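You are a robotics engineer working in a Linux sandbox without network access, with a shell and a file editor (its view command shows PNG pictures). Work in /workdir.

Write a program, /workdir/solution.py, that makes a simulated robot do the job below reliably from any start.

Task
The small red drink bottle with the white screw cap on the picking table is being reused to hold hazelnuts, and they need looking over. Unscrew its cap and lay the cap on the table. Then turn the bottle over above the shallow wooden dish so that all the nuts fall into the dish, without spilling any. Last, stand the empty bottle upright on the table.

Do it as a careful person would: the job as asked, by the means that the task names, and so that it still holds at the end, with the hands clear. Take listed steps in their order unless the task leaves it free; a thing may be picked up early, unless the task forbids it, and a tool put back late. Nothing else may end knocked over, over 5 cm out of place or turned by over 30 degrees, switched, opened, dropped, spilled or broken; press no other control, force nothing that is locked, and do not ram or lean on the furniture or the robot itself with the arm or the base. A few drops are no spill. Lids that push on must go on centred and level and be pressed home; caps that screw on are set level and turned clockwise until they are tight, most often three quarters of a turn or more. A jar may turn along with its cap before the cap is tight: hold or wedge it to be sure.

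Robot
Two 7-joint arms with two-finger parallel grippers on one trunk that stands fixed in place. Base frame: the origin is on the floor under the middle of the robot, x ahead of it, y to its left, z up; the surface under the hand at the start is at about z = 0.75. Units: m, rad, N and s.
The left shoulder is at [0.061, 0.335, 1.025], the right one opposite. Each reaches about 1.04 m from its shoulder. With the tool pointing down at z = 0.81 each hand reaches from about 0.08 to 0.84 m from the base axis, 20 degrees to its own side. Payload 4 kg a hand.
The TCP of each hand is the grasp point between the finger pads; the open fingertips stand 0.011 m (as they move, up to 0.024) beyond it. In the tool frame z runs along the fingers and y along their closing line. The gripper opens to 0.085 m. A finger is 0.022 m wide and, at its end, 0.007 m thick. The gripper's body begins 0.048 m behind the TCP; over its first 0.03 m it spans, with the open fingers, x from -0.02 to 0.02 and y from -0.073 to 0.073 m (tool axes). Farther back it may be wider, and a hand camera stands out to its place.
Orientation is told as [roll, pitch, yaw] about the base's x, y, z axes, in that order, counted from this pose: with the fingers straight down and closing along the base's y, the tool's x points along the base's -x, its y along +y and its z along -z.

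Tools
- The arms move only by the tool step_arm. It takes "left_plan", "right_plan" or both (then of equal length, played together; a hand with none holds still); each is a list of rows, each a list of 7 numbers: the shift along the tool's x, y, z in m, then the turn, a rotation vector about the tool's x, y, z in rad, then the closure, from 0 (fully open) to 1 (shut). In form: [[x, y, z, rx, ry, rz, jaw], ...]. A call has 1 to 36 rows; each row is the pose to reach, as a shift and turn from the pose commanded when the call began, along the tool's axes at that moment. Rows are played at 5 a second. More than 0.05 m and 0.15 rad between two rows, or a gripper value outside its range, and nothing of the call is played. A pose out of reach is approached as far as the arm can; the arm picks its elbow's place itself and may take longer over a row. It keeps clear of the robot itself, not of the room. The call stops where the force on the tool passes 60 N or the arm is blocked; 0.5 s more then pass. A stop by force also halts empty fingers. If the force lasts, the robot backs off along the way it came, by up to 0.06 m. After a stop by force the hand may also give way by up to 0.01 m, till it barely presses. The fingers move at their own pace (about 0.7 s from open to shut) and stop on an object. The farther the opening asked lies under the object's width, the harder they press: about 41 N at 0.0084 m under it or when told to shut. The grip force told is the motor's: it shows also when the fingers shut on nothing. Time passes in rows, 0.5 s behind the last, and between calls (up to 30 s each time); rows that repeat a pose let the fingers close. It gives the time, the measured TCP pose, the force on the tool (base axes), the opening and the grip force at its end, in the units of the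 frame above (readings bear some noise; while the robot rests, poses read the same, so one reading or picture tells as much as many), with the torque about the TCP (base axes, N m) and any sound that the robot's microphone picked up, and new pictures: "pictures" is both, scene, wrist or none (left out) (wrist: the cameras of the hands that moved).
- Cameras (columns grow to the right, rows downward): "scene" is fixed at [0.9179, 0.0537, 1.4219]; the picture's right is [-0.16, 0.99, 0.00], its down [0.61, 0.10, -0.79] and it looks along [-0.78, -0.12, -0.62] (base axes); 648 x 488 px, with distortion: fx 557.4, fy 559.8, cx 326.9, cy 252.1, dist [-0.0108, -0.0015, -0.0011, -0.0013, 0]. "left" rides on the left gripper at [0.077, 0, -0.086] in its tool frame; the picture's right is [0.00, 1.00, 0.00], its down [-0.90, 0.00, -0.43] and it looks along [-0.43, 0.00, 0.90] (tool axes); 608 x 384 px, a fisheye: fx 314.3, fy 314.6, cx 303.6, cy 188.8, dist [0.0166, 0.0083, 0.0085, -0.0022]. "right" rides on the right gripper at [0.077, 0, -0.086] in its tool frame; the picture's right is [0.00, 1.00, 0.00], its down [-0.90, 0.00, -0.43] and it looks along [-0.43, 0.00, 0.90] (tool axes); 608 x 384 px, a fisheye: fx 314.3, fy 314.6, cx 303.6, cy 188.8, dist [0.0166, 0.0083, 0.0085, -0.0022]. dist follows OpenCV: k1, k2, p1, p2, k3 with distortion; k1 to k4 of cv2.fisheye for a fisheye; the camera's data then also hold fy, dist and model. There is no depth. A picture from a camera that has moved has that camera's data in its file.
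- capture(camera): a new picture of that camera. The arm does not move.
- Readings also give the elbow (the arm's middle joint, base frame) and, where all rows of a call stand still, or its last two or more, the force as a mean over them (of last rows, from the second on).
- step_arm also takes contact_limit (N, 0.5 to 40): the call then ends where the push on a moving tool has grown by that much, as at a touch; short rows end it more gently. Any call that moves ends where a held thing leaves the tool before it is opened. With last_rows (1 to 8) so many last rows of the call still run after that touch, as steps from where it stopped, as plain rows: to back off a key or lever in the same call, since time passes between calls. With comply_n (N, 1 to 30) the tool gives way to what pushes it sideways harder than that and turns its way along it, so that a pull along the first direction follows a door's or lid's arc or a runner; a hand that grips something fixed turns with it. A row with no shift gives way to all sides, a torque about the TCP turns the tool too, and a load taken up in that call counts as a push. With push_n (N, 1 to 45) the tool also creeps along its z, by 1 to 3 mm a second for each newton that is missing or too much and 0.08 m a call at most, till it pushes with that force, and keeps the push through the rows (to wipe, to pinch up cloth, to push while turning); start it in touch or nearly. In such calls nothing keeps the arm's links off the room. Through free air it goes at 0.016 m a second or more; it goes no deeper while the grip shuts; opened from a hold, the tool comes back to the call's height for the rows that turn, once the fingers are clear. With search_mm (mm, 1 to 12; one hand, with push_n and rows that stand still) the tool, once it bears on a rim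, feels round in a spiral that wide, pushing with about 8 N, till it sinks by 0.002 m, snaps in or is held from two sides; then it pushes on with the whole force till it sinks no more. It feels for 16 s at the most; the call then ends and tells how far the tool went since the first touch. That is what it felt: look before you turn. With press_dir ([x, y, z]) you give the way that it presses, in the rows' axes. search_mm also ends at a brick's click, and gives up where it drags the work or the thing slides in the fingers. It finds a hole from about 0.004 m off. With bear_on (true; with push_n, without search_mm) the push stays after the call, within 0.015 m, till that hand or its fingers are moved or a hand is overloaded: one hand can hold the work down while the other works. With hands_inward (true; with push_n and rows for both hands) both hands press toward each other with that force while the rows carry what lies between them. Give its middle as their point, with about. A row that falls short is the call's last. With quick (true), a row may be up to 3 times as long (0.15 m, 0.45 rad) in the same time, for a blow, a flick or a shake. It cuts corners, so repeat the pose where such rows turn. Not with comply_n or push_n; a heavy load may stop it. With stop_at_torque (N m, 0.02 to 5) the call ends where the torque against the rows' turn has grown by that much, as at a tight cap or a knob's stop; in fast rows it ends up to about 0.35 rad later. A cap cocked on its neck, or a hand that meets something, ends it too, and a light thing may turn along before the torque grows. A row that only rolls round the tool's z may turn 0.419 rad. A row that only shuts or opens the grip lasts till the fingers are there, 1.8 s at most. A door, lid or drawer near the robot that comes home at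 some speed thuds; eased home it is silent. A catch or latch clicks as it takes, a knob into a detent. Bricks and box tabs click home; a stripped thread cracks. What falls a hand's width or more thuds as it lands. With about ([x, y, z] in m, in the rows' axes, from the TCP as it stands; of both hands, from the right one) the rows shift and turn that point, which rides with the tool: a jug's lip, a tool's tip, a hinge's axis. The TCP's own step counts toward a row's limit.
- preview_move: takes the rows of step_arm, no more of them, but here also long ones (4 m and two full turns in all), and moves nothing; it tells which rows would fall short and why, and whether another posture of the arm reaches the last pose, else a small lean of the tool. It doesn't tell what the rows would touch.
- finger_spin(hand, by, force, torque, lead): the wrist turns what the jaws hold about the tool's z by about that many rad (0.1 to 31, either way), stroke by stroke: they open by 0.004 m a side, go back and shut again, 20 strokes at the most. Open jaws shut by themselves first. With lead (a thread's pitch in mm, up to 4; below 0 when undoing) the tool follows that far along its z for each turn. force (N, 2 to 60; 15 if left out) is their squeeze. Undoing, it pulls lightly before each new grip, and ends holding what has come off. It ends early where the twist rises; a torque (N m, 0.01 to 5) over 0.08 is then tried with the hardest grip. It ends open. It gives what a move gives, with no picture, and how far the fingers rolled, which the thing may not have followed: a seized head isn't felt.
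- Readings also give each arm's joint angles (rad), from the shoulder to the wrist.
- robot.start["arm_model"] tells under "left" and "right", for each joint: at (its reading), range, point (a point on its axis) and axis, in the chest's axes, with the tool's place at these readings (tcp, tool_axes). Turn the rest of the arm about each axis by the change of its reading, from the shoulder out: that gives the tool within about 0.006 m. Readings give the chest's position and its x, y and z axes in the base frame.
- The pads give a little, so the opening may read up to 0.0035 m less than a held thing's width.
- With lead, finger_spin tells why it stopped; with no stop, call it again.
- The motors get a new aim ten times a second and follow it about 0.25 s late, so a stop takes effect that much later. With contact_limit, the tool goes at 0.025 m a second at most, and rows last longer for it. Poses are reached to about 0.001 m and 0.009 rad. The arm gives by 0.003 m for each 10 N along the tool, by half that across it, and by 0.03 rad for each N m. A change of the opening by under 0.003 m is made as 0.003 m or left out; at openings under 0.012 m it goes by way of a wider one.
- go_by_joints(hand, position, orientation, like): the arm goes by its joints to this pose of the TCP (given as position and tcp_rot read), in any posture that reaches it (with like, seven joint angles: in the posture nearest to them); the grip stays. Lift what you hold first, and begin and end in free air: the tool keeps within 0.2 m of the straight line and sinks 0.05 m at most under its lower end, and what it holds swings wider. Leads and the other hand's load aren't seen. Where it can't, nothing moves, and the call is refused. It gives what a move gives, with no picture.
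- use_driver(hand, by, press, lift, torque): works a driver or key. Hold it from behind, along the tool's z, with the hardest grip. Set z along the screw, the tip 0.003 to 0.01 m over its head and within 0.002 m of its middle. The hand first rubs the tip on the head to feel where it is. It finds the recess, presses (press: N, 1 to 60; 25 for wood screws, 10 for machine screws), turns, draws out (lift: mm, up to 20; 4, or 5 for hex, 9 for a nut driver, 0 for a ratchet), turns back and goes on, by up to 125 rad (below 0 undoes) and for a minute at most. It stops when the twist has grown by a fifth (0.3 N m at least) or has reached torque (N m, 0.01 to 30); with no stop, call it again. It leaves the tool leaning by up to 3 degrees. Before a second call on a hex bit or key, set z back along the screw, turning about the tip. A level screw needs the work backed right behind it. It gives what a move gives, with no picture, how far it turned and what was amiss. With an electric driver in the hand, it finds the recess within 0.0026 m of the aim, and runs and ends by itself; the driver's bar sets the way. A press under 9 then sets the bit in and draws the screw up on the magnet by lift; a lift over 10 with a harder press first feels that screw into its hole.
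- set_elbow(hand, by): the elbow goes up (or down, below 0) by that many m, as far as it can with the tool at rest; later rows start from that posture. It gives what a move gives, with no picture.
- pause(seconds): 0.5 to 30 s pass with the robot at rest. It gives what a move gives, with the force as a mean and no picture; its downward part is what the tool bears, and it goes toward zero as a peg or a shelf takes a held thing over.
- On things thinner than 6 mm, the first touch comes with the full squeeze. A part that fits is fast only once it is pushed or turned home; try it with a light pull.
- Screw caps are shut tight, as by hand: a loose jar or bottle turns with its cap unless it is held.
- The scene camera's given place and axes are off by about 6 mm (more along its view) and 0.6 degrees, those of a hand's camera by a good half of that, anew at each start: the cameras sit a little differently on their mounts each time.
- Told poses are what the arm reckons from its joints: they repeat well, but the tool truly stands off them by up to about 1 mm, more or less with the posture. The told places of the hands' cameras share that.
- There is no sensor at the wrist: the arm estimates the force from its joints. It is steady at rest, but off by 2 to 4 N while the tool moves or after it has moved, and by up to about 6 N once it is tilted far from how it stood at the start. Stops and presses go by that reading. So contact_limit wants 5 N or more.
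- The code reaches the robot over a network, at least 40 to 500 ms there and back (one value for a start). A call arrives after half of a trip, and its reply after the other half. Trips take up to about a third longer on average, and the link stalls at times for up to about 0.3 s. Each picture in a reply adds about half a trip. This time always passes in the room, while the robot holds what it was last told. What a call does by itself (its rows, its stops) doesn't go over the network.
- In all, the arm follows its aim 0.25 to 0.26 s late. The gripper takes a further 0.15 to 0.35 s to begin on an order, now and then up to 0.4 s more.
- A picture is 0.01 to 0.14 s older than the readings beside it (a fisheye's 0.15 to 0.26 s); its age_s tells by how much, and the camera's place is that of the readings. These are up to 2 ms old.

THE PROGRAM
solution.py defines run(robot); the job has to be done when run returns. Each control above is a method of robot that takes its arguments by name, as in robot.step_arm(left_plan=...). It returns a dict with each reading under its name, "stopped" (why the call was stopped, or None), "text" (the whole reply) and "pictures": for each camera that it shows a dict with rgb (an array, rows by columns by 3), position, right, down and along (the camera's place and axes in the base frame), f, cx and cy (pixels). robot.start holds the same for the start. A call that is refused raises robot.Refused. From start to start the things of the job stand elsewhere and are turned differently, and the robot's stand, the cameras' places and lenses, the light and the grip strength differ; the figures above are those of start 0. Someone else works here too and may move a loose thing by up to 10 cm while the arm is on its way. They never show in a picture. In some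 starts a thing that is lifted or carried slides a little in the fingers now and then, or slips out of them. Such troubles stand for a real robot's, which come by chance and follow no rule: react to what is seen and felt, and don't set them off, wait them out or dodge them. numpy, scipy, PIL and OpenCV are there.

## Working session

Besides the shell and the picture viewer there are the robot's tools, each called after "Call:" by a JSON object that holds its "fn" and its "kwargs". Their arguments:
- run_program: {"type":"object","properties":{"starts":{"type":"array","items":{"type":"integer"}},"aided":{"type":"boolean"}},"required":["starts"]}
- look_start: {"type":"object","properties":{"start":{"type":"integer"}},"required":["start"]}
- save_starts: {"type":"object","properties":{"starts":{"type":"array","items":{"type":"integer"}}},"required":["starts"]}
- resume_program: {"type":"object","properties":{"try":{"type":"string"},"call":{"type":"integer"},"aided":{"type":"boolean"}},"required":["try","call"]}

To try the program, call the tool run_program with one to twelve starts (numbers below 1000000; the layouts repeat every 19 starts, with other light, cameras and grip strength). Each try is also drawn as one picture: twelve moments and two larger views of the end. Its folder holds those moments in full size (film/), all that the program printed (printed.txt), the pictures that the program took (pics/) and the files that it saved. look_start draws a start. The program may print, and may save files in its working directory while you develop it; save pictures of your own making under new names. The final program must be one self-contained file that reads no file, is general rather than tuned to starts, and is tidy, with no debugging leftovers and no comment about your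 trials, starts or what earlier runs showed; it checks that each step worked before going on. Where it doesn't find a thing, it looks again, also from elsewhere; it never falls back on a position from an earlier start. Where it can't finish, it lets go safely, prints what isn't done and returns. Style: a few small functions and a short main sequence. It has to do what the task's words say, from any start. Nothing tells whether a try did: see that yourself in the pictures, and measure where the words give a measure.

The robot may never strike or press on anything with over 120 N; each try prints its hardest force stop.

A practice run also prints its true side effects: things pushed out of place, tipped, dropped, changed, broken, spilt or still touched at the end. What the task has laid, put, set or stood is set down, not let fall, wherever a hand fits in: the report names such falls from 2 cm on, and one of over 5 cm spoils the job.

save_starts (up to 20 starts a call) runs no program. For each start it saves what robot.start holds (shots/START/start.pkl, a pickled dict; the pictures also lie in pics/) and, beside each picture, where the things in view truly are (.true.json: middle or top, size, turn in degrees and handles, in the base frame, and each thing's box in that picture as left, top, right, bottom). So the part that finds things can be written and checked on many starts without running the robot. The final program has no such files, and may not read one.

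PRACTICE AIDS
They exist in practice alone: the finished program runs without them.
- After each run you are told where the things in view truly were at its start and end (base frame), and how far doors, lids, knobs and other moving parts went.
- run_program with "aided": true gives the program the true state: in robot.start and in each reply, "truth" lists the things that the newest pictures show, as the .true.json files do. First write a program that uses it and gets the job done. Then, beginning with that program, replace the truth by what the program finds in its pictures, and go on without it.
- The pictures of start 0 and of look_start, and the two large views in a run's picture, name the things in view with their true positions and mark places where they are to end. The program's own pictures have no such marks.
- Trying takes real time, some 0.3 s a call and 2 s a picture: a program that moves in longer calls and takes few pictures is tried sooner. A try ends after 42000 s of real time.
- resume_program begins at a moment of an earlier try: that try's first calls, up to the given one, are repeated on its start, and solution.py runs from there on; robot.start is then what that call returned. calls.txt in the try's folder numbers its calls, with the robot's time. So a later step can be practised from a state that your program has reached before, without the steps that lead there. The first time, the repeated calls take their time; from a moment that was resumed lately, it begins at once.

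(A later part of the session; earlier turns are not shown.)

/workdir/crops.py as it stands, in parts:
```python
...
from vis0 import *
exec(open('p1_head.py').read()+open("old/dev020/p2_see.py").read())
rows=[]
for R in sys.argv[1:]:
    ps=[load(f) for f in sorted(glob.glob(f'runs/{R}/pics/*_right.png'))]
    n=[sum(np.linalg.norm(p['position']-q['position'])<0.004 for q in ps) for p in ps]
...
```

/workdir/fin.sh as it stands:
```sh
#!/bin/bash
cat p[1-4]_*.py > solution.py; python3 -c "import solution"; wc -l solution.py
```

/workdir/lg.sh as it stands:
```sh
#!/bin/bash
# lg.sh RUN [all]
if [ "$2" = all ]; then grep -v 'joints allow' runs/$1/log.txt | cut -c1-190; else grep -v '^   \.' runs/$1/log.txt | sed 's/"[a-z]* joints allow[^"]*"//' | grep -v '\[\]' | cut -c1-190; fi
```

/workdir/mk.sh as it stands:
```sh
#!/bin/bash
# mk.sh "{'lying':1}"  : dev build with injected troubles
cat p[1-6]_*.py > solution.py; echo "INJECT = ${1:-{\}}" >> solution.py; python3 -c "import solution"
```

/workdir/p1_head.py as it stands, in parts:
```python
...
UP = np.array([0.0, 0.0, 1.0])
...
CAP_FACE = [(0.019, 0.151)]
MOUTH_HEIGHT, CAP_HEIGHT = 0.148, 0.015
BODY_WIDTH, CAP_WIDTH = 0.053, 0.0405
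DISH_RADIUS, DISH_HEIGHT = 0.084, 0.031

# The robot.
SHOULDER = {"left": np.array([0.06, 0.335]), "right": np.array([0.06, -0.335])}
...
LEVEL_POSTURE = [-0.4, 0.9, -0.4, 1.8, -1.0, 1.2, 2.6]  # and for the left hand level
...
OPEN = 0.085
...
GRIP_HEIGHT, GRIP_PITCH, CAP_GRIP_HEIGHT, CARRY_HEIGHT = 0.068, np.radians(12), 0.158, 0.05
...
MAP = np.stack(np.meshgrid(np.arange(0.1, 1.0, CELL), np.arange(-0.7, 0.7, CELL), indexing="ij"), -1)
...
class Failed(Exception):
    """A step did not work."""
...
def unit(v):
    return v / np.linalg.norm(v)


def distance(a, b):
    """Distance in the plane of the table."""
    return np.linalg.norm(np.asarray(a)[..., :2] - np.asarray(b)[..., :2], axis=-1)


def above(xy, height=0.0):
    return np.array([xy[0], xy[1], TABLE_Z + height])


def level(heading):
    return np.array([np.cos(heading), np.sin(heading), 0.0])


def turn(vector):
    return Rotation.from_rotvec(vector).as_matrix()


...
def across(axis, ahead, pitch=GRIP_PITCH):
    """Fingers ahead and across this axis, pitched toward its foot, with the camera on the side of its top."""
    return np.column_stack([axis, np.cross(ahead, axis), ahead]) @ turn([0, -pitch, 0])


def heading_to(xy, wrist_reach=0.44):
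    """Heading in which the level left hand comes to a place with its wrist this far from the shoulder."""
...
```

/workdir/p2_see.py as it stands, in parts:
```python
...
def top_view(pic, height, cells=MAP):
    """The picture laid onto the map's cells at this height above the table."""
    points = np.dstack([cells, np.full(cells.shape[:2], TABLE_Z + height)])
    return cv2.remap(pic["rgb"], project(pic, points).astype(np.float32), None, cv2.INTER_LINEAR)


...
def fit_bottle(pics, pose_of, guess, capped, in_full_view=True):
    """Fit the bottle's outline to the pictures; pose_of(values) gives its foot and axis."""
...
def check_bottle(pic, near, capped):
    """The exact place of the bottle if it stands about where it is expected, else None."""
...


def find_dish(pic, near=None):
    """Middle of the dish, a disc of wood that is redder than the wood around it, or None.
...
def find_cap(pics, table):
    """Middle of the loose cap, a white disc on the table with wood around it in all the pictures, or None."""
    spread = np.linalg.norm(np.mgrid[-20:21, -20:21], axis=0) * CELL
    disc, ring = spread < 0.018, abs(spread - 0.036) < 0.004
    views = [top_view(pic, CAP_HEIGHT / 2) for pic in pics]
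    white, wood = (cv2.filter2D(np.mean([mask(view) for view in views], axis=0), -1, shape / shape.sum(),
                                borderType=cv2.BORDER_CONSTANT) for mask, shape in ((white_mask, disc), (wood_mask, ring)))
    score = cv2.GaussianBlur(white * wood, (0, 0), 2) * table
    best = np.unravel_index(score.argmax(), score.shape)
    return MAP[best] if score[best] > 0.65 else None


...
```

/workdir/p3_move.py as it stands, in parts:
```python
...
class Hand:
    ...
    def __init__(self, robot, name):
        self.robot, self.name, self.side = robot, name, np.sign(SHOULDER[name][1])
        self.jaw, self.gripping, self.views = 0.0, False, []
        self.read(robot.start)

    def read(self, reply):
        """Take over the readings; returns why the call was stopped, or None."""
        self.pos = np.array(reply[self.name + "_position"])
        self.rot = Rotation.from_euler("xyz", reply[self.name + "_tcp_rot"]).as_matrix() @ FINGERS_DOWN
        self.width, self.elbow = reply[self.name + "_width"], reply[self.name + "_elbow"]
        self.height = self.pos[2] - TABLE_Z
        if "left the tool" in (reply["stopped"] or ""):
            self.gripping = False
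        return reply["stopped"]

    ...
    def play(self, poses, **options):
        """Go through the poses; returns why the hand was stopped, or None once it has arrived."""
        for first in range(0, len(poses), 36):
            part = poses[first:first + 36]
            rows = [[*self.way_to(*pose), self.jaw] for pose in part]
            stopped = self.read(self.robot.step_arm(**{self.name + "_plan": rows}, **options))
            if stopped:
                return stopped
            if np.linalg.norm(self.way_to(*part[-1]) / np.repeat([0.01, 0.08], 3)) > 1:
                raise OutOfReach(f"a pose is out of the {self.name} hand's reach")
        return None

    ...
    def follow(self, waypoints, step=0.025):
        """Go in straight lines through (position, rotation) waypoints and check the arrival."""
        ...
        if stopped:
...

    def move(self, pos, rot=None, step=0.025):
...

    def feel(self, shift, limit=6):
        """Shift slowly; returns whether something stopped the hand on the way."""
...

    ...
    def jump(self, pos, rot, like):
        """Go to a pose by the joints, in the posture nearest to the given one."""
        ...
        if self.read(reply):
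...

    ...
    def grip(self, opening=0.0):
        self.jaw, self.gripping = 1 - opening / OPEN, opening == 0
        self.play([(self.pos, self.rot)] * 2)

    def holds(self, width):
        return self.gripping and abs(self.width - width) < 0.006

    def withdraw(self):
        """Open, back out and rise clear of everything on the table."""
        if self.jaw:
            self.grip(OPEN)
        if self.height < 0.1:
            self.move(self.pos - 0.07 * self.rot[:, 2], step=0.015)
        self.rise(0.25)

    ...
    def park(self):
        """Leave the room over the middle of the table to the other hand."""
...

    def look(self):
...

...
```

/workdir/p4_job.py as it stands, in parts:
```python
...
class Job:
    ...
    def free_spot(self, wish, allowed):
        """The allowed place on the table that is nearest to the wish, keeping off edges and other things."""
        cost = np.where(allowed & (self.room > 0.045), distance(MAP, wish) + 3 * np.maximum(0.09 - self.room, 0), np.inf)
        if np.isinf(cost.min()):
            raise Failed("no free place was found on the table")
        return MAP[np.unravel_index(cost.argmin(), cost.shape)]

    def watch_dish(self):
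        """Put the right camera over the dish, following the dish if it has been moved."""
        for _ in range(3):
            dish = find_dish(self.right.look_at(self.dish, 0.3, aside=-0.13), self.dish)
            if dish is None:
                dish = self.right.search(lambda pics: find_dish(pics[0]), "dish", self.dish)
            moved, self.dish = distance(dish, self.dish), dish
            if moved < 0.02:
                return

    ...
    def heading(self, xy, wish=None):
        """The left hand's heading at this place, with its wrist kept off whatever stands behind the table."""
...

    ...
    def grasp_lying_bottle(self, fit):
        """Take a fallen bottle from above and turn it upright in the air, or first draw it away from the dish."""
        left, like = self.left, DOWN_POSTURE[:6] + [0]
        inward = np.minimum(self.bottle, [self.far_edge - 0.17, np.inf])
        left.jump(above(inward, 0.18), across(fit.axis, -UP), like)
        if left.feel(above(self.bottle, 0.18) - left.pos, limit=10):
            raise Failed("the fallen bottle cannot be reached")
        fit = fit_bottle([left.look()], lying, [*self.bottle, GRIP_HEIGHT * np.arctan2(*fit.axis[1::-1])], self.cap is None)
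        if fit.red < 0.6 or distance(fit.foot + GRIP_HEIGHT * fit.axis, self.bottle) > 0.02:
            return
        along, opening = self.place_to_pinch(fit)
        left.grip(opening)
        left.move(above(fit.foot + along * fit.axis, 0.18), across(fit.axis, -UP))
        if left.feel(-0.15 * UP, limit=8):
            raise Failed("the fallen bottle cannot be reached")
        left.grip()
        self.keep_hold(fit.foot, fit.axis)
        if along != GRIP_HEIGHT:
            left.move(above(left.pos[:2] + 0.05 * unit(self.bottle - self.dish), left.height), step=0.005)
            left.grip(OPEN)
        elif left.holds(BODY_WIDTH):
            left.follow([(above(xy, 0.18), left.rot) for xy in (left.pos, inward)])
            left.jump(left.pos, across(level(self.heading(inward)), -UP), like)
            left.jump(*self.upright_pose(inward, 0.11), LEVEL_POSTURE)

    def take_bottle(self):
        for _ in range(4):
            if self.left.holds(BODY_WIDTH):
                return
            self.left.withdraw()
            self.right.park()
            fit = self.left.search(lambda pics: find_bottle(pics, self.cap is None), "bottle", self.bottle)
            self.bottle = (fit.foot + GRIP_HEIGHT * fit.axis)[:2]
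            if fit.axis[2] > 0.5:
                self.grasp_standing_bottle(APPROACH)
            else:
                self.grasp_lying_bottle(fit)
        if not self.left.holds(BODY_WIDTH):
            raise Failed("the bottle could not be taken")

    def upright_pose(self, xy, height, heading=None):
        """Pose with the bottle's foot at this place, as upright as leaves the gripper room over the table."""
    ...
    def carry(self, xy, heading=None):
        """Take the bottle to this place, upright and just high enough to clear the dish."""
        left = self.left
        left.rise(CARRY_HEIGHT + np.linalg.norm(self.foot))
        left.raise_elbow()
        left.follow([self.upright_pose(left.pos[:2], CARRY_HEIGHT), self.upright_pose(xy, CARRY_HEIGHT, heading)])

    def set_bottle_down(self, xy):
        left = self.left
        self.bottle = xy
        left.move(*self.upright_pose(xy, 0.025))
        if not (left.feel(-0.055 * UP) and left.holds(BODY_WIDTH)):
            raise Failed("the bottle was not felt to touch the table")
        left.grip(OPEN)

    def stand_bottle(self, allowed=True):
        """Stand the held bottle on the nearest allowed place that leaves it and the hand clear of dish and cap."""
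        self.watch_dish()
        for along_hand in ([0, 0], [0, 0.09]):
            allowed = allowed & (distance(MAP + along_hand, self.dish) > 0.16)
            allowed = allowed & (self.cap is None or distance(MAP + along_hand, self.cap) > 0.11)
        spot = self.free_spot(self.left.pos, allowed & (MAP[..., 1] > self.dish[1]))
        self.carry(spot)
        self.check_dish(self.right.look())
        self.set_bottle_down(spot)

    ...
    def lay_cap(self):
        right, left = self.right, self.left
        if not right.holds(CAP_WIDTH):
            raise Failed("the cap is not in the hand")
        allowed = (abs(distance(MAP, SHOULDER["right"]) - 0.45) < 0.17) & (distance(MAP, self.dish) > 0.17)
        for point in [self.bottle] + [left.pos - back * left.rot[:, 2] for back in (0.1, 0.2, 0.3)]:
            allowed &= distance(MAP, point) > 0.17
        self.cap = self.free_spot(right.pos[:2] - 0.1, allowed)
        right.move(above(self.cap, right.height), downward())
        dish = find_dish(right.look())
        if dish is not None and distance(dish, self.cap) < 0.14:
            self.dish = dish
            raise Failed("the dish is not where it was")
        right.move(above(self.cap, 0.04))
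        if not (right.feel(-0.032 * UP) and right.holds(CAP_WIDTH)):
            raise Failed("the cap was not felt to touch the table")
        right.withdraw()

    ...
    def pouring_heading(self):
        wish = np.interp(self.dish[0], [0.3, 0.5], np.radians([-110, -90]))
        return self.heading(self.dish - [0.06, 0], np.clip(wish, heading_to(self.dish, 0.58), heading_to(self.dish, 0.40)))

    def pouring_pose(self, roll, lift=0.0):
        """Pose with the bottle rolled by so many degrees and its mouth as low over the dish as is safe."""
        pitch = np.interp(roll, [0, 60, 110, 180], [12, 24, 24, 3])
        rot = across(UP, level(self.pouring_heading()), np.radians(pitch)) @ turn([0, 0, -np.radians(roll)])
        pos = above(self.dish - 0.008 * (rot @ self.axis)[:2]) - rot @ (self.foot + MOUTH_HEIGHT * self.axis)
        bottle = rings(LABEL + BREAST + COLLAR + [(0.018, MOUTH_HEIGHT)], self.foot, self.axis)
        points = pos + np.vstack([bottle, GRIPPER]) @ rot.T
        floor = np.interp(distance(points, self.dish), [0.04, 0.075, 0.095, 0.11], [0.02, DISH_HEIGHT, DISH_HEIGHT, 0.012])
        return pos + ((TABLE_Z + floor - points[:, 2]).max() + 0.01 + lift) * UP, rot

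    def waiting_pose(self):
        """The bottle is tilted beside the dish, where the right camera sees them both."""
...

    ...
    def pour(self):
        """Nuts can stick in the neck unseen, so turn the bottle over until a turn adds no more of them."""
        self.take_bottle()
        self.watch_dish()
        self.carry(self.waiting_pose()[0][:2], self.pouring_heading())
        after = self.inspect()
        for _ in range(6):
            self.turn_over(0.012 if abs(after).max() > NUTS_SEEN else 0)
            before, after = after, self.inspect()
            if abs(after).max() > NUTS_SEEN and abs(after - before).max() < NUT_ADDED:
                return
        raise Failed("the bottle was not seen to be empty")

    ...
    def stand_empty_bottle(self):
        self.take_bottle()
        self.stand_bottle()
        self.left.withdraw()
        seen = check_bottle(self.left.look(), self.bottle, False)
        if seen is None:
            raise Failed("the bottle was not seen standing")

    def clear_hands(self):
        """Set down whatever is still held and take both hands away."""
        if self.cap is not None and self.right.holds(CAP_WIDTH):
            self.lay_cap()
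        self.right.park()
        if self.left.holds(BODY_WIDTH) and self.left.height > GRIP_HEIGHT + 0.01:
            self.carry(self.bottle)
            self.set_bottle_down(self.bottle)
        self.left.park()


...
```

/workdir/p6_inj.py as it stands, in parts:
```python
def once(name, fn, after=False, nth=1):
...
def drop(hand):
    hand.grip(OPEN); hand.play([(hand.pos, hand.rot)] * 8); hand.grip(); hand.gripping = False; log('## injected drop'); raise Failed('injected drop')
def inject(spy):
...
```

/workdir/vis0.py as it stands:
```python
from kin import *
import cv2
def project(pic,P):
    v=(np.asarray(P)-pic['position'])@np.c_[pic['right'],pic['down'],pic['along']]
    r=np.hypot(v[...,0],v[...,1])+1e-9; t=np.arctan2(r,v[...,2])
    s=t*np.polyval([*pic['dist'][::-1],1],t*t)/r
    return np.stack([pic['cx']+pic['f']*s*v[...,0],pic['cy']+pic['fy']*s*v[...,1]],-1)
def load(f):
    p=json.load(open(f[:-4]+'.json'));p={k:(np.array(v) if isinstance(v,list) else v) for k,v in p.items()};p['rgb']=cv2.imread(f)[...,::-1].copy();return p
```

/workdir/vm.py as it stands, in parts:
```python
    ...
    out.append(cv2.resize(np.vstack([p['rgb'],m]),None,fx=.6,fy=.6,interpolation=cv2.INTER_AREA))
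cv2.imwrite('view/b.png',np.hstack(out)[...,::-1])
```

```bash
cd /workdir && sed -n 76,104p runs/022_start129/calls.txt | sed 's/step_arm/s/;s/capture/c/;s/ s / /' | tr '\n' ';'; python3 - <<'E'
import json,glob,numpy as np
for f in sorted(glob.glob('/workdir/runs/022_start129/pics/*.json'))[8:36]:
    if 'true' in f: continue
    j=json.load(open(f));print(f.split('/')[-1][:-5],np.round(j['position'],3),end='; ')
E
```

```text
76 136.2 c;77 138.0 s;78 138.3 c;79 141.0 s;80 143.3 s;81 143.5 c;82 151.0 s;83 151.3 c;84 158.0 s;85 158.2 c;86 160.2 s;87 162.8 s;88 200.9 finger_spin;89 203.1 s;90 205.9 s;91 206.1 c;92 208.5 s;93 210.7 s;94 212.7 s;95 214.4 s;96 216.7 s;97 216.9 c;98 221.1 s;99 221.3 c;100 223.0 s;101 226.6 s;102 229.1 s;103 229.4 c;104 232.7 s;021_right [ 0.311 -0.242  1.214]; 024_left [0.43  0.207 1.204]; 027_left [0.444 0.403 1.206]; 030_left [0.514 0.447 1.078]; 032_left [0.525 0.426 0.984]; 034_left [0.538 0.409 0.931]; 037_left [0.558 0.375 0.922]; 039_left [0.591 0.33  0.911]; 043_right [ 0.366 -0.432  1.13 ]; 052_left [0.425 0.196 1.204]; 054_left [0.443 0.388 1.205]; 057_left [0.49  0.356 1.078]; 059_left [0.492 0.336 0.984]; 061_left [0.496 0.31  0.931]; 064_left [0.498 0.283 0.923]; 066_left [0.504 0.225 0.911]; 070_right [ 0.369 -0.433  1.13 ]; 073_right [ 0.368 -0.432  1.13 ]; 083_left [0.327 0.011 1.214]; 085_left [0.324 0.231 1.213]; 088_left [0.482 0.316 1.078]; 090_left [0.478 0.291 0.984]; 092_left [0.479 0.268 0.932]; 094_left [0.475 0.233 0.923]; 097_left [0.47  0.179 0.912]; 100_right [ 0.369 -0.432  1.13 ]; 103_right [0.541 0.116 1.065]; 105_right [0.386 0.118 1.067]; 
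```

Call:
{"fn": "resume_program", "kwargs": {"try": "022_start129", "call": 60}}

```text
start 129: the program ran to its end; ended at 109 s after 0 calls; force stops 0; side effects: smoothie bottle is still touched; smoothie bottle was dropped, not set down; smoothie bottle/cap was dropped, not set down; picture: runs/025_start129/film.png
truly, at the start (base frame, m): smoothie bottle middle [0.625, 0.286, 0.824], turned 45.0 degrees; picking table top [0.45, -0.09, 0.75], turned 90.0 degrees; walnut dish middle [0.506, -0.271, 0.765], turned 58.0 degrees; lid middle [0.625, 0.286, 0.894], turned 45.0 degrees; platform lift release valve middle [0.746, 0.48, 0.89], turned to 0.0 degrees (shut 0.0, open 90.0); cafe order carton right flap middle [0.45, -0.388, 0.862], turned to 250.1 degrees (shut 0.0, open 190.0)
truly, at the end (base frame, m): smoothie bottle middle [0.465, 0.118, 0.825], turned 12.0 degrees; picking table top [0.45, -0.09, 0.75], turned 90.0 degrees; walnut dish middle [0.506, -0.271, 0.765], turned 58.0 degrees; lid middle [0.463, 0.115, 0.895], turned 12.0 degrees; cafe order carton right flap middle [0.45, -0.388, 0.862], turned to 250.1 degrees (shut 0.0, open 190.0); cafe order carton rear flap middle [0.299, -0.58, 0.867], turned to 250.1 degrees (shut 0.0, open 190.0); cafe order carton middle [0.45, -0.58, 0.835], turned 90.0 degrees; cafe order carton front flap middle [0.602, -0.58, 0.867], turned to 250.1 degrees (shut 0.0, open 190.0); biscuit sleeve middle [0.464, -0.645, 0.78], turned 91.0 degrees; biscuit sleeve middle [0.4, -0.645, 0.78], turned 92.0 degrees; biscuit sleeve middle [0.528, -0.645, 0.78], turned 90.0 degrees
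truly, parts that move: platform lift release valve turns from 0 (shut) to 90 (open) degrees: 0 at the start, 0 to 0 on the way, 0 at the end; cafe order carton right flap turns from 0 (shut) to 190 (open) degrees: 250.1 at the start, 250.1 to 250.1 on the way, 250.1 at the end; cafe order carton rear flap turns from 0 (shut) to 190 (open) degrees: 250.1 at the start, 250.1 to 250.1 on the way, 250.1 at the end; cafe order carton front flap turns from 0 (shut) to 190 (open) degrees: 250.1 at the start, 250.1 to 250.1 on the way, 250.1 at the end; roller conveyor fourteenth roller turns from 0 (shut) to 360 (open) degrees: 0 at the start, 0 to 0 on the way, 0 at the end; roller conveyor thirteenth roller turns from 0 (shut) to 360 (open) degrees: 0 at the start, 0 to 0 on the way, 0 at the end; roller conveyor twelfth roller turns from 0 (shut) to 360 (open) degrees: 0 at the start, 0 to 0 on the way, 0 at the end; cafe order carton left flap turns from 0 (shut) to 190 (open) degrees: 250.1 at the start, 250.1 to 250.1 on the way, 250.1 at the end
['time: 109.1', 'left_position: [0.4632, 0.1091, 0.8697]', 'left_tcp_rot: [-0.093, 1.391, 1.368]', 'left_ft_force: [3.6, 7.7, 51.9]', 'left_width: 0.04', 'left_joint angles: [-0.456, 1.124, -0.398, 1.822, -1.037, 1.171, 2.784]', 'left_elbow: [0.397, 0.5019, 1.2091]', "left joints allow a turn about the tool's z of: [1.92, -5.934]"]
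```

```bash
cd /workdir && cat > sub.py <<'E'
def sub(f,*pairs):
    s=open(f).read()
    for a,b in pairs:
        assert s.count(a)==1,(f,a,s.count(a))
        s=s.replace(a,b)
    open(f,'w').write(s)
E
python3 - <<'E'
from sub import sub
sub('p1_head.py',("MOUTH_HEIGHT, CAP_HEIGHT = 0.148, 0.015","NECK_HEIGHT, MOUTH_HEIGHT, CAP_HEIGHT = 0.12, 0.148, 0.015"))
sub('p2_see.py',('''    white, wood = (cv2.filter2D(np.mean([mask(view) for view in views], axis=0), -1, shape / shape.sum(),
                                borderType=cv2.BORDER_CONSTANT) for mask, shape in ((white_mask, disc), (wood_mask, ring)))
    score = cv2.GaussianBlur(white * wood, (0, 0), 2) * table
''','''
    def share(mask, shape):
        seen = np.mean([mask(view) for view in views], axis=0)
        return cv2.filter2D(seen, -1, shape / shape.sum(), borderType=cv2.BORDER_CONSTANT)

    score = cv2.GaussianBlur(share(white_mask, disc) * share(wood_mask, ring), (0, 0), 2) * table
'''))
sub('p3_move.py',('''        self.jaw, self.gripping, self.views = 0.0, False, []
''','''        self.jaw, self.views = 0.0, []
        self.held = None  # the opening at which the fingers shut on something
'''),
('''        """Take over the readings; returns why the call was stopped, or None."""''','''        """Take over the readings and watch the hold; returns why the call was stopped, or None."""'''),
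('''        if "left the tool" in (reply["stopped"] or ""):
            self.gripping = False
''','''        if self.held and (abs(self.width - self.held) > 0.004 or "left the tool" in (reply["stopped"] or "")):
            self.held = None
            raise Failed(f"what the {self.name} hand held has slipped")
'''),
('''        self.jaw, self.gripping = 1 - opening / OPEN, opening == 0
        self.play([(self.pos, self.rot)] * 2)

    def holds(self, width):
        return self.gripping and abs(self.width - width) < 0.006
''','''        self.jaw, self.held = 1 - opening / OPEN, None
        self.play([(self.pos, self.rot)] * 2)
        if opening == 0 and self.width > 0.02:
            self.held = self.width

    def holds(self, width):
        return self.held is not None and abs(self.held - width) < 0.006

    def spin_off(self):
        """Turn what the fingers hold anticlockwise until it comes off its thread."""
        self.held = None
        for _ in range(3):
            if self.read(self.robot.finger_spin(hand=self.name, by=-12, force=40, torque=2, lead=-3)):
                break
        self.grip()
'''))
sub('p4_job.py',
('''        cost = np.where(allowed & (self.room > 0.045), distance(MAP, wish) + 3 * np.maximum(0.09 - self.room, 0), np.inf)
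''','''        cost = distance(MAP, wish) + 3 * np.maximum(0.09 - self.room, 0)
        cost[~(allowed & (self.room > 0.045))] = np.inf
'''),
('''        fit = fit_bottle([left.look()], lying, [*self.bottle, GRIP_HEIGHT * np.arctan2(*fit.axis[1::-1])], self.cap is None)
''','''        guess = [*self.bottle, GRIP_HEIGHT * np.arctan2(fit.axis[1], fit.axis[0])]
        fit = fit_bottle([left.look()], lying, guess, self.cap is None)
'''),
('''        if along != GRIP_HEIGHT:
            left.move(above(left.pos[:2] + 0.05 * unit(self.bottle - self.dish), left.height), step=0.005)
            left.grip(OPEN)
        elif left.holds(BODY_WIDTH):
            left.follow([(above(xy, 0.18), left.rot) for xy in (left.pos, inward)])
            left.jump(left.pos, across(level(self.heading(inward)), -UP), like)
            left.jump(*self.upright_pose(inward, 0.11), LEVEL_POSTURE)
''','''        if along == GRIP_HEIGHT and left.holds(BODY_WIDTH):
            left.follow([(above(xy, 0.18), left.rot) for xy in (left.pos, inward)])
            left.jump(left.pos, across(level(self.heading(inward)), -UP), like)
            left.jump(*self.upright_pose(inward, 0.11), LEVEL_POSTURE)
        else:
            left.move(above(left.pos[:2] + 0.05 * unit(self.bottle - self.dish), left.height), step=0.005)
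            left.grip(OPEN)
'''),
('''            self.left.withdraw()
            self.right.park()
''','''            self.release_bottle()
            self.right.park()
'''),
('''        """Take the bottle to this place, upright and just high enough to clear the dish."""''','''        """Take the bottle to this place, upright and low, on the left hand's side of the dish."""'''),
('''        left.follow([self.upright_pose(left.pos[:2], CARRY_HEIGHT), self.upright_pose(xy, CARRY_HEIGHT, heading)])
''','''        beside_dish = np.array([left.pos[0], max(left.pos[1], self.dish[1] + 0.14)])
        left.follow([self.upright_pose(beside_dish, CARRY_HEIGHT), self.upright_pose(xy, CARRY_HEIGHT, heading)])
'''),
('''        left = self.left
        self.bottle = xy
        left.move(*self.upright_pose(xy, 0.025))
        if not (left.feel(-0.055 * UP) and left.holds(BODY_WIDTH)):
            raise Failed("the bottle was not felt to touch the table")
        left.grip(OPEN)
''','''        self.bottle = xy
        if not (self.left.feel(-0.025 * UP, limit=12) or self.left.feel(-0.06 * UP)):
            raise Failed("the bottle was not felt to touch the table")
        self.left.grip(OPEN)

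    def release_bottle(self):
        """Let go and withdraw. A bottle that hangs in the fingers is first put back where it last stood."""
        left = self.left
        if left.jaw == 1 and not left.holds(BODY_WIDTH):  # it may have slid until they caught its neck
            left.grip()
            self.foot = self.foot - (self.foot @ self.axis + NECK_HEIGHT) * self.axis
        if left.held and (left.height + left.rot[2] @ self.foot > 0.01 or left.rot[2] @ self.axis < 0.97):
            self.carry(self.bottle)
            self.set_bottle_down(self.bottle)
        left.withdraw()
'''),
('''        for _ in range(3):
            if right.read(self.robot.finger_spin(hand="right", by=-12, force=40, torque=2, lead=-3)):
                break
        if right.feel(0.025 * UP, limit=12) and right.holds(CAP_WIDTH):
            raise Failed("the cap did not come off")
        self.cap = self.bottle
''','''        right.spin_off()
        self.cap = self.bottle
        if right.feel(0.025 * UP, limit=12):
            self.cap = None
            raise Failed("the cap did not come off")
'''),
('''            allowed &= distance(MAP, point) > 0.17
''','''            allowed &= distance(MAP, point) > 0.17
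        for point in np.linspace(self.bottle, self.waiting_pose()[0][:2], 10):
            allowed &= distance(MAP, point) > 0.08
'''),
('''        if not (right.feel(-0.032 * UP) and right.holds(CAP_WIDTH)):''','''        if not right.feel(-0.032 * UP):'''),
('''        return self.heading(self.dish - [0.06, 0], np.clip(wish, heading_to(self.dish, 0.58), heading_to(self.dish, 0.40)))
''','''        in_reach = np.clip(wish, heading_to(self.dish, 0.58), heading_to(self.dish, 0.40))
        return self.heading(self.dish - [0.06, 0], in_reach)
'''),
('''        floor = np.interp(distance(points, self.dish), [0.04, 0.075, 0.095, 0.11], [0.02, DISH_HEIGHT, DISH_HEIGHT, 0.012])
''','''        floor = np.interp(distance(points, self.dish), *np.transpose(DISH_PROFILE))
'''),
('''        self.carry(self.waiting_pose()[0][:2], self.pouring_heading())
''','''        self.carry(self.waiting_pose()[0][:2] + [0, 0.03], self.pouring_heading())
'''),
('''        seen = check_bottle(self.left.look(), self.bottle, False)
        if seen is None:
''','''        if check_bottle(self.left.look(), self.bottle, False) is None:
'''),
('''        if self.left.holds(BODY_WIDTH) and self.left.height > GRIP_HEIGHT + 0.01:
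            self.carry(self.bottle)
            self.set_bottle_down(self.bottle)
        self.left.park()
''','''        self.release_bottle()
        self.left.park()
'''))
sub('p1_head.py',("DISH_RADIUS, DISH_HEIGHT = 0.084, 0.031\n","DISH_RADIUS, DISH_HEIGHT = 0.084, 0.031\nDISH_PROFILE = [(0.04, 0.02), (0.075, DISH_HEIGHT), (0.095, DISH_HEIGHT), (0.11, 0.012)]  # with nuts and some room\n"))
sub('p6_inj.py',("hand.grip(); hand.gripping = False;","hand.grip(); hand.held = None;"))
E
cat >> p6_inj.py <<'E'
    if 'neck' in INJECT:   # loosen the grip in the tilted waiting pose, lifted so that the bottle slides to its neck
        def f(j):
            l = j.left; j.carry(j.free_spot(l.pos[:2] + [0, 0.1], distance(MAP, j.dish) > 0.18)); h = l.held
            l.grip(h + 0.008); l.grip(); l.held = None; l.held = l.width
            l.move(l.pos + 0.03 * UP); l.move(l.pos, l.rot @ turn([0, 0, -0.9])); l.held = h; log('## injected neck hold', l.width); l.move(l.pos + 0.001 * UP)
        once('stand_empty_bottle', f)
E
./mk.sh "{'neck':1}"
```

```text
(no output)
```

Call:
{"fn": "run_program", "kwargs": {"starts": [133,148,150], "aided": true}}

```text
start 133: the program ran to its end; ended at 315 s after 167 calls; force stops 0; side effects: none; picture: runs/026_start133/film.png
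truly, at the start (base frame, m): smoothie bottle middle [0.554, 0.02, 0.824], turned 69.0 degrees; picking table top [0.4, -0.09, 0.75], turned 90.0 degrees; walnut dish middle [0.301, -0.015, 0.765], turned -36.0 degrees; lid middle [0.554, 0.02, 0.894], turned 69.0 degrees; cafe order carton right flap middle [0.4, -0.388, 0.862], turned to 250.1 degrees (shut 0.0, open 190.0)
truly, at the end (base frame, m): smoothie bottle middle [0.282, 0.249, 0.824], turned 39.0 degrees; picking table top [0.4, -0.09, 0.75], turned 90.0 degrees; walnut dish middle [0.301, -0.015, 0.765], turned -36.0 degrees; cafe order carton right flap middle [0.4, -0.388, 0.862], turned to 250.1 degrees (shut 0.0, open 190.0); cafe order carton rear flap middle [0.249, -0.58, 0.867], turned to 250.1 degrees (shut 0.0, open 190.0); cafe order carton middle [0.4, -0.58, 0.835], turned 90.0 degrees; cafe order carton front flap middle [0.552, -0.58, 0.867], turned to 250.1 degrees (shut 0.0, open 190.0); biscuit sleeve middle [0.35, -0.645, 0.78], turned 92.0 degrees; biscuit sleeve middle [0.414, -0.645, 0.78], turned 91.0 degrees
truly, parts that move: cafe order carton right flap turns from 0 (shut) to 190 (open) degrees: 250.1 at the start, 250.1 to 250.1 on the way, 250.1 at the end; cafe order carton rear flap turns from 0 (shut) to 190 (open) degrees: 250.1 at the start, 250.1 to 250.1 on the way, 250.1 at the end; cafe order carton front flap turns from 0 (shut) to 190 (open) degrees: 250.1 at the start, 250.1 to 250.1 on the way, 250.1 at the end; roller conveyor thirteenth roller turns from 0 (shut) to 360 (open) degrees: 0 at the start, 0 to 0 on the way, 0 at the end; roller conveyor fourteenth roller turns from 0 (shut) to 360 (open) degrees: 0 at the start, 0 to 0 on the way, 0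 at the end; roller conveyor twelfth roller turns from 0 (shut) to 360 (open) degrees: 0 at the start, 0 to 0 on the way, 0 at the end; roller conveyor eleventh roller turns from 0 (shut) to 360 (open) degrees: 0 at the start, 0 to 0 on the way, 0 at the end; roller conveyor tenth roller turns from 0 (shut) to 360 (open) degrees: 0 at the start, 0 to 0 on the way, 0 at the end
Trouble: what the left hand held has slipped
Trouble: what the left hand held has slipped
Trouble: what the left hand held has slipped
Trouble: the bottle was not seen standing
Done.
elbow 1.147 changed [0.41, 0.08] ## injected neck hold 0.036 ## call 76 step_arm ['stopped in row 10 (left hand): the held thing left the tool; the commanded pose is now the measured one'] 0.0 0.0851 ## call 110 step_arm ['stopped in row 3 (left hand): the held thing left the tool; the commanded pose is now the measured one'] 0.0409 0.0851

start 148: the program ran to its end; ended at 356 s after 157 calls; force stops 0; side effects: none; picture: runs/026_start148/film.png
truly, at the start (base frame, m): smoothie bottle middle [0.625, 0.286, 0.824], turned 45.0 degrees; picking table top [0.45, -0.09, 0.75], turned 90.0 degrees; walnut dish middle [0.506, -0.271, 0.765], turned 58.0 degrees; lid middle [0.625, 0.286, 0.894], turned 44.0 degrees; cafe order carton right flap middle [0.45, -0.389, 0.862], turned to 250.1 degrees (shut 0.0, open 190.0)
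truly, at the end (base frame, m): smoothie bottle middle [0.455, -0.12, 0.824], turned -49.0 degrees; picking table top [0.45, -0.09, 0.75], turned 90.0 degrees; walnut dish middle [0.506, -0.271, 0.765], turned 58.0 degrees; cafe order carton right flap middle [0.45, -0.389, 0.862], turned to 250.1 degrees (shut 0.0, open 190.0); cafe order carton rear flap middle [0.299, -0.58, 0.867], turned to 250.1 degrees (shut 0.0, open 190.0); cafe order carton middle [0.45, -0.58, 0.835], turned 90.0 degrees; cafe order carton front flap middle [0.601, -0.58, 0.867], turned to 250.1 degrees (shut 0.0, open 190.0); biscuit sleeve middle [0.4, -0.645, 0.78], turned 92.0 degrees
truly, parts that move: cafe order carton right flap turns from 0 (shut) to 190 (open) degrees: 250.1 at the start, 250.1 to 250.1 on the way, 250.1 at the end; cafe order carton rear flap turns from 0 (shut) to 190 (open) degrees: 250.1 at the start, 250.1 to 250.1 on the way, 250.1 at the end; cafe order carton front flap turns from 0 (shut) to 190 (open) degrees: 250.1 at the start, 250.1 to 250.1 on the way, 250.1 at the end; roller conveyor fourteenth roller turns from 0 (shut) to 360 (open) degrees: 0 at the start, 0 to 0 on the way, 0 at the end; roller conveyor thirteenth roller turns from 0 (shut) to 360 (open) degrees: 0 at the start, 0 to 0 on the way, 0 at the end; roller conveyor twelfth roller turns from 0 (shut) to 360 (open) degrees: 0 at the start, 0 to 0 on the way, 0 at the end; cafe order carton left flap turns from 0 (shut) to 190 (open) degrees: 250.1 at the start, 250.1 to 250.1 on the way, 250.1 at the end
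Trouble: what the left hand held has slipped
Trouble: what the left hand held has slipped
Done.
elbow 0.891 changed [0.4, 0.1] ## call 61 step_arm ['stopped in row 3 (left hand): the held thing left the tool; the commanded pose is now the measured one'] 0.0391 0.0853 ## injected neck hold 0.0

start 150: the program ran to its end; ended at 273 s after 118 calls; force stops 0; side effects: none; picture: runs/026_start150/film.png
truly, at the start (base frame, m): smoothie bottle middle [0.422, 0.187, 0.824], turned 162.0 degrees; picking table top [0.4, -0.04, 0.75], turned 90.0 degrees; walnut dish middle [0.439, -0.195, 0.765], turned 153.0 degrees; lid middle [0.422, 0.187, 0.894], turned 162.0 degrees; cafe order carton right flap middle [0.4, -0.338, 0.862], turned to 250.1 degrees (shut 0.0, open 190.0); platform lift release valve middle [0.696, 0.53, 0.89], turned to 0.0 degrees (shut 0.0, open 90.0)
truly, at the end (base frame, m): smoothie bottle middle [0.409, -0.037, 0.824], turned 120.0 degrees; picking table top [0.4, -0.04, 0.75], turned 90.0 degrees; walnut dish middle [0.44, -0.195, 0.765], turned 153.0 degrees; cafe order carton right flap middle [0.4, -0.338, 0.862], turned to 250.1 degrees (shut 0.0, open 190.0); cafe order carton rear flap middle [0.249, -0.53, 0.867], turned to 250.1 degrees (shut 0.0, open 190.0); cafe order carton middle [0.4, -0.53, 0.835], turned 90.0 degrees; cafe order carton front flap middle [0.552, -0.53, 0.867], turned to 250.1 degrees (shut 0.0, open 190.0); biscuit sleeve middle [0.35, -0.595, 0.78], turned 92.0 degrees; biscuit sleeve middle [0.414, -0.595, 0.78], turned 91.0 degrees; biscuit sleeve middle [0.478, -0.595, 0.78], turned 90.0 degrees; cafe order carton left flap middle [0.4, -0.721, 0.862], turned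 to 250.1 degrees (shut 0.0, open 190.0); platform lift release valve middle [0.696, 0.53, 0.89], turned to 0.0 degrees (shut 0.0, open 90.0)
truly, parts that move: cafe order carton right flap turns from 0 (shut) to 190 (open) degrees: 250.1 at the start, 250.1 to 250.1 on the way, 250.1 at the end; platform lift release valve turns from 0 (shut) to 90 (open) degrees: 0 at the start, 0 to 0 on the way, 0 at the end; cafe order carton front flap turns from 0 (shut) to 190 (open) degrees: 250.1 at the start, 250.1 to 250.1 on the way, 250.1 at the end; cafe order carton rear flap turns from 0 (shut) to 190 (open) degrees: 250.1 at the start, 250.1 to 250.1 on the way, 250.1 at the end; cafe order carton left flap turns from 0 (shut) to 190 (open) degrees: 250.1 at the start, 250.1 to 250.1 on the way, 250.1 at the end; station order carton front flap turns from 0 (shut) to 140 (open) degrees: -0 at the start, -0 to -0 on the way, -0 at the end
Trouble: what the left hand held has slipped
Done.
elbow 0.9379 changed [0.52, 0.06] ## injected neck hold 0.0
```

```bash
cd /workdir && ./lg.sh 026_start133 all | sed -n '/injected neck/,$p' | grep -v '^   \..* go_by' | sed 's/ R \[.*e / e /;s/step_arm//;s/the commanded pose is now the measured one//' | cut -c1-110 | awk '/##|hold/ || ($2>=74&&$2<=80) || ($2>=106&&$2<=113) || ($2>=130&&$2<=146)'; ls runs/026_start133/pics/*_left.png | tail -18 | xargs -n1 basename | tr '\n' ' '
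```

```text
## injected neck hold 0.036
   . 74  176.0 L [28.33 19.42 89.99] 0.036 [0.3, -1.4, -4.4] e 1.276
   . 75  176.9 L [28.22 19.43 92.07] 0.036 [1.0, -2.2, -5.0] e 1.2939
## call 76  ['stopped in row 10 (left hand): the held thing left the tool; '] 0.0 0.0851
   . 76  179.3 L [28.59 18.64 92.08] 0.0 [0.4, -0.6, -1.3] e 1.2829
   . 77  180.4 L [28.58 18.61 92.08] 0.0 [0.3, -0.6, -1.4] e 1.2829
   . 78  182.4 L [28.58 18.61 92.08] 0.0851 [0.4, -0.5, -1.5] e 1.2829
   . 79  183.8 L [ 28.59  18.67 100.02] 0.0851 [0.6, -1.9, -2.4] e 1.3418
   . 80  186.3 L [28.59 18.65 99.98] 0.0851 [1.0, -1.8, -2.3] e 1.3409
   . 107  222.0 L [26.33 24.17 81.81] 0.0525 [1.6, -1.1, -1.0] e 1.1559
  hold 107 [-0. -0.  0.] 12 err [-1.  0. -5.]
   . 108  224.4 L [26.32 24.16 81.81] 0.0525 [1.8, -0.6, -1.3] e 1.1571
## call 110  ['stopped in row 3 (left hand): the held thing left the tool; '] 0.0409 0.0851
   . 110  226.3 L [26.25 24.12 86.8 ] 0.0409 [0.5, -0.2, -2.2] e 1.204
   . 111  227.3 L [26.26 24.12 86.79] 0.0403 [0.7, -0.7, -2.2] e 1.204
   . 112  229.2 L [26.25 24.11 86.79] 0.0851 [0.6, -0.4, -2.1] e 1.204
   . 113  231.0 L [ 26.16  24.08 100.05] 0.0851 [1.0, -1.0, -2.3] e 1.3121
  hold 129 [-1.  0.  1.] 12 err [-1. -0. -6.]
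   . 130  257.5 L [26.2  24.37 81.87] 0.0514 [2.0, 0.6, -2.5] e 1.1552
   . 132  259.6 L [26.15 24.4  86.85] 0.0511 [1.7, -0.3, -5.0] e 1.2031
   . 133  260.7 L [27.74 25.05 86.87] 0.0511 [0.7, -1.3, -5.0] e 1.1989
   . 135  263.1 L [27.71 25.06 85.03] 0.0511 [1.3, -1.4, -2.6] e 1.1829
   . 136  264.8 L [27.7  25.06 85.03] 0.0847 [0.9, -1.4, -2.3] e 1.1829
   . 137  266.6 L [ 27.63  25.06 100.04] 0.0847 [-0.1, -0.7, -2.5] e 1.305
   . 139  269.3 L [27.63 25.06 99.99] 0.0847 [-0.1, -0.5, -2.2] e 1.303
   . 140  274.1 L [ 25.22  13.15 113.02] 0.0847 [-0.2, 0.0, -0.9] e 1.4292
   . 142  277.6 L [ 33.97  36.16 113.05] 0.0847 [0.0, -0.2, -1.7] e 1.3909
   . 146  284.2 L [33.2  33.08 89.01] 0.0847 [1.1, 0.2, -0.9] e 1.201
  hold 154 [-1.  1.  1.] 12 err [-1. -1. -6.]
125_left.png 127_left.png 139_left.png 141_left.png 143_left.png 145_left.png 147_left.png 149_left.png 152_left.png 163_left.png 166_left.png 168_left.png 171_left.png 173_left.png 175_left.png 177_left.png 179_left.png 192_left.png 
```

```bash
cd /workdir && python3 - <<'E'
from sub import sub
sub('p3_move.py',("        if self.height < 0.1:\n","        if self.height < NECK_HEIGHT + 0.01:\n"))
sub('p4_job.py',("    for _ in range(6):\n        try:","    for _ in range(8):\n        try:"))
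E
./fin.sh; awk 'length>120' solution.py; cp solution.py old/final027.py; cat > ends.py <<'E'
# ends.py RUNPREFIX : end views + last dish crop of every start of a run -> view/b.png ; prints troubles
import sys,glob,cv2,numpy as np
from vis0 import *
exec(open('p1_head.py').read()+open('p2_see.py').read())
ims=[]
for R in sorted(glob.glob(f'runs/{sys.argv[1]}_*')):
    im=cv2.resize(cv2.imread(sorted(glob.glob(R+'/film/*.png'))[-1]),(400,300),interpolation=cv2.INTER_AREA)
    p=load(sorted(glob.glob(R+'/pics/*_right.png'))[-1]);d=find_dish(p);c=np.zeros((300,150,3),np.uint8)
    if d is not None: c[:150]=cv2.resize(top_view(p,.015,d+np.stack(np.mgrid[-.11:.11:.001,-.11:.11:.001],-1))[...,::-1],(150,150),interpolation=cv2.INTER_AREA)
    c[150:]=cv2.resize(cv2.imread(sorted(glob.glob(R+'/pics/*_left.png'))[-1])[:,112:496],(150,150),interpolation=cv2.INTER_AREA)
    im=np.hstack([im,c]);cv2.putText(im,R.split('start')[-1],(4,20),0,.7,(0,255,255),2);ims.append(im)
while len(ims)%3: ims.append(ims[0]*0)
cv2.imwrite('view/b.png',np.vstack([np.hstack(ims[i:i+3]) for i in range(0,len(ims),3)]))
E
```

```text
811 solution.py
```

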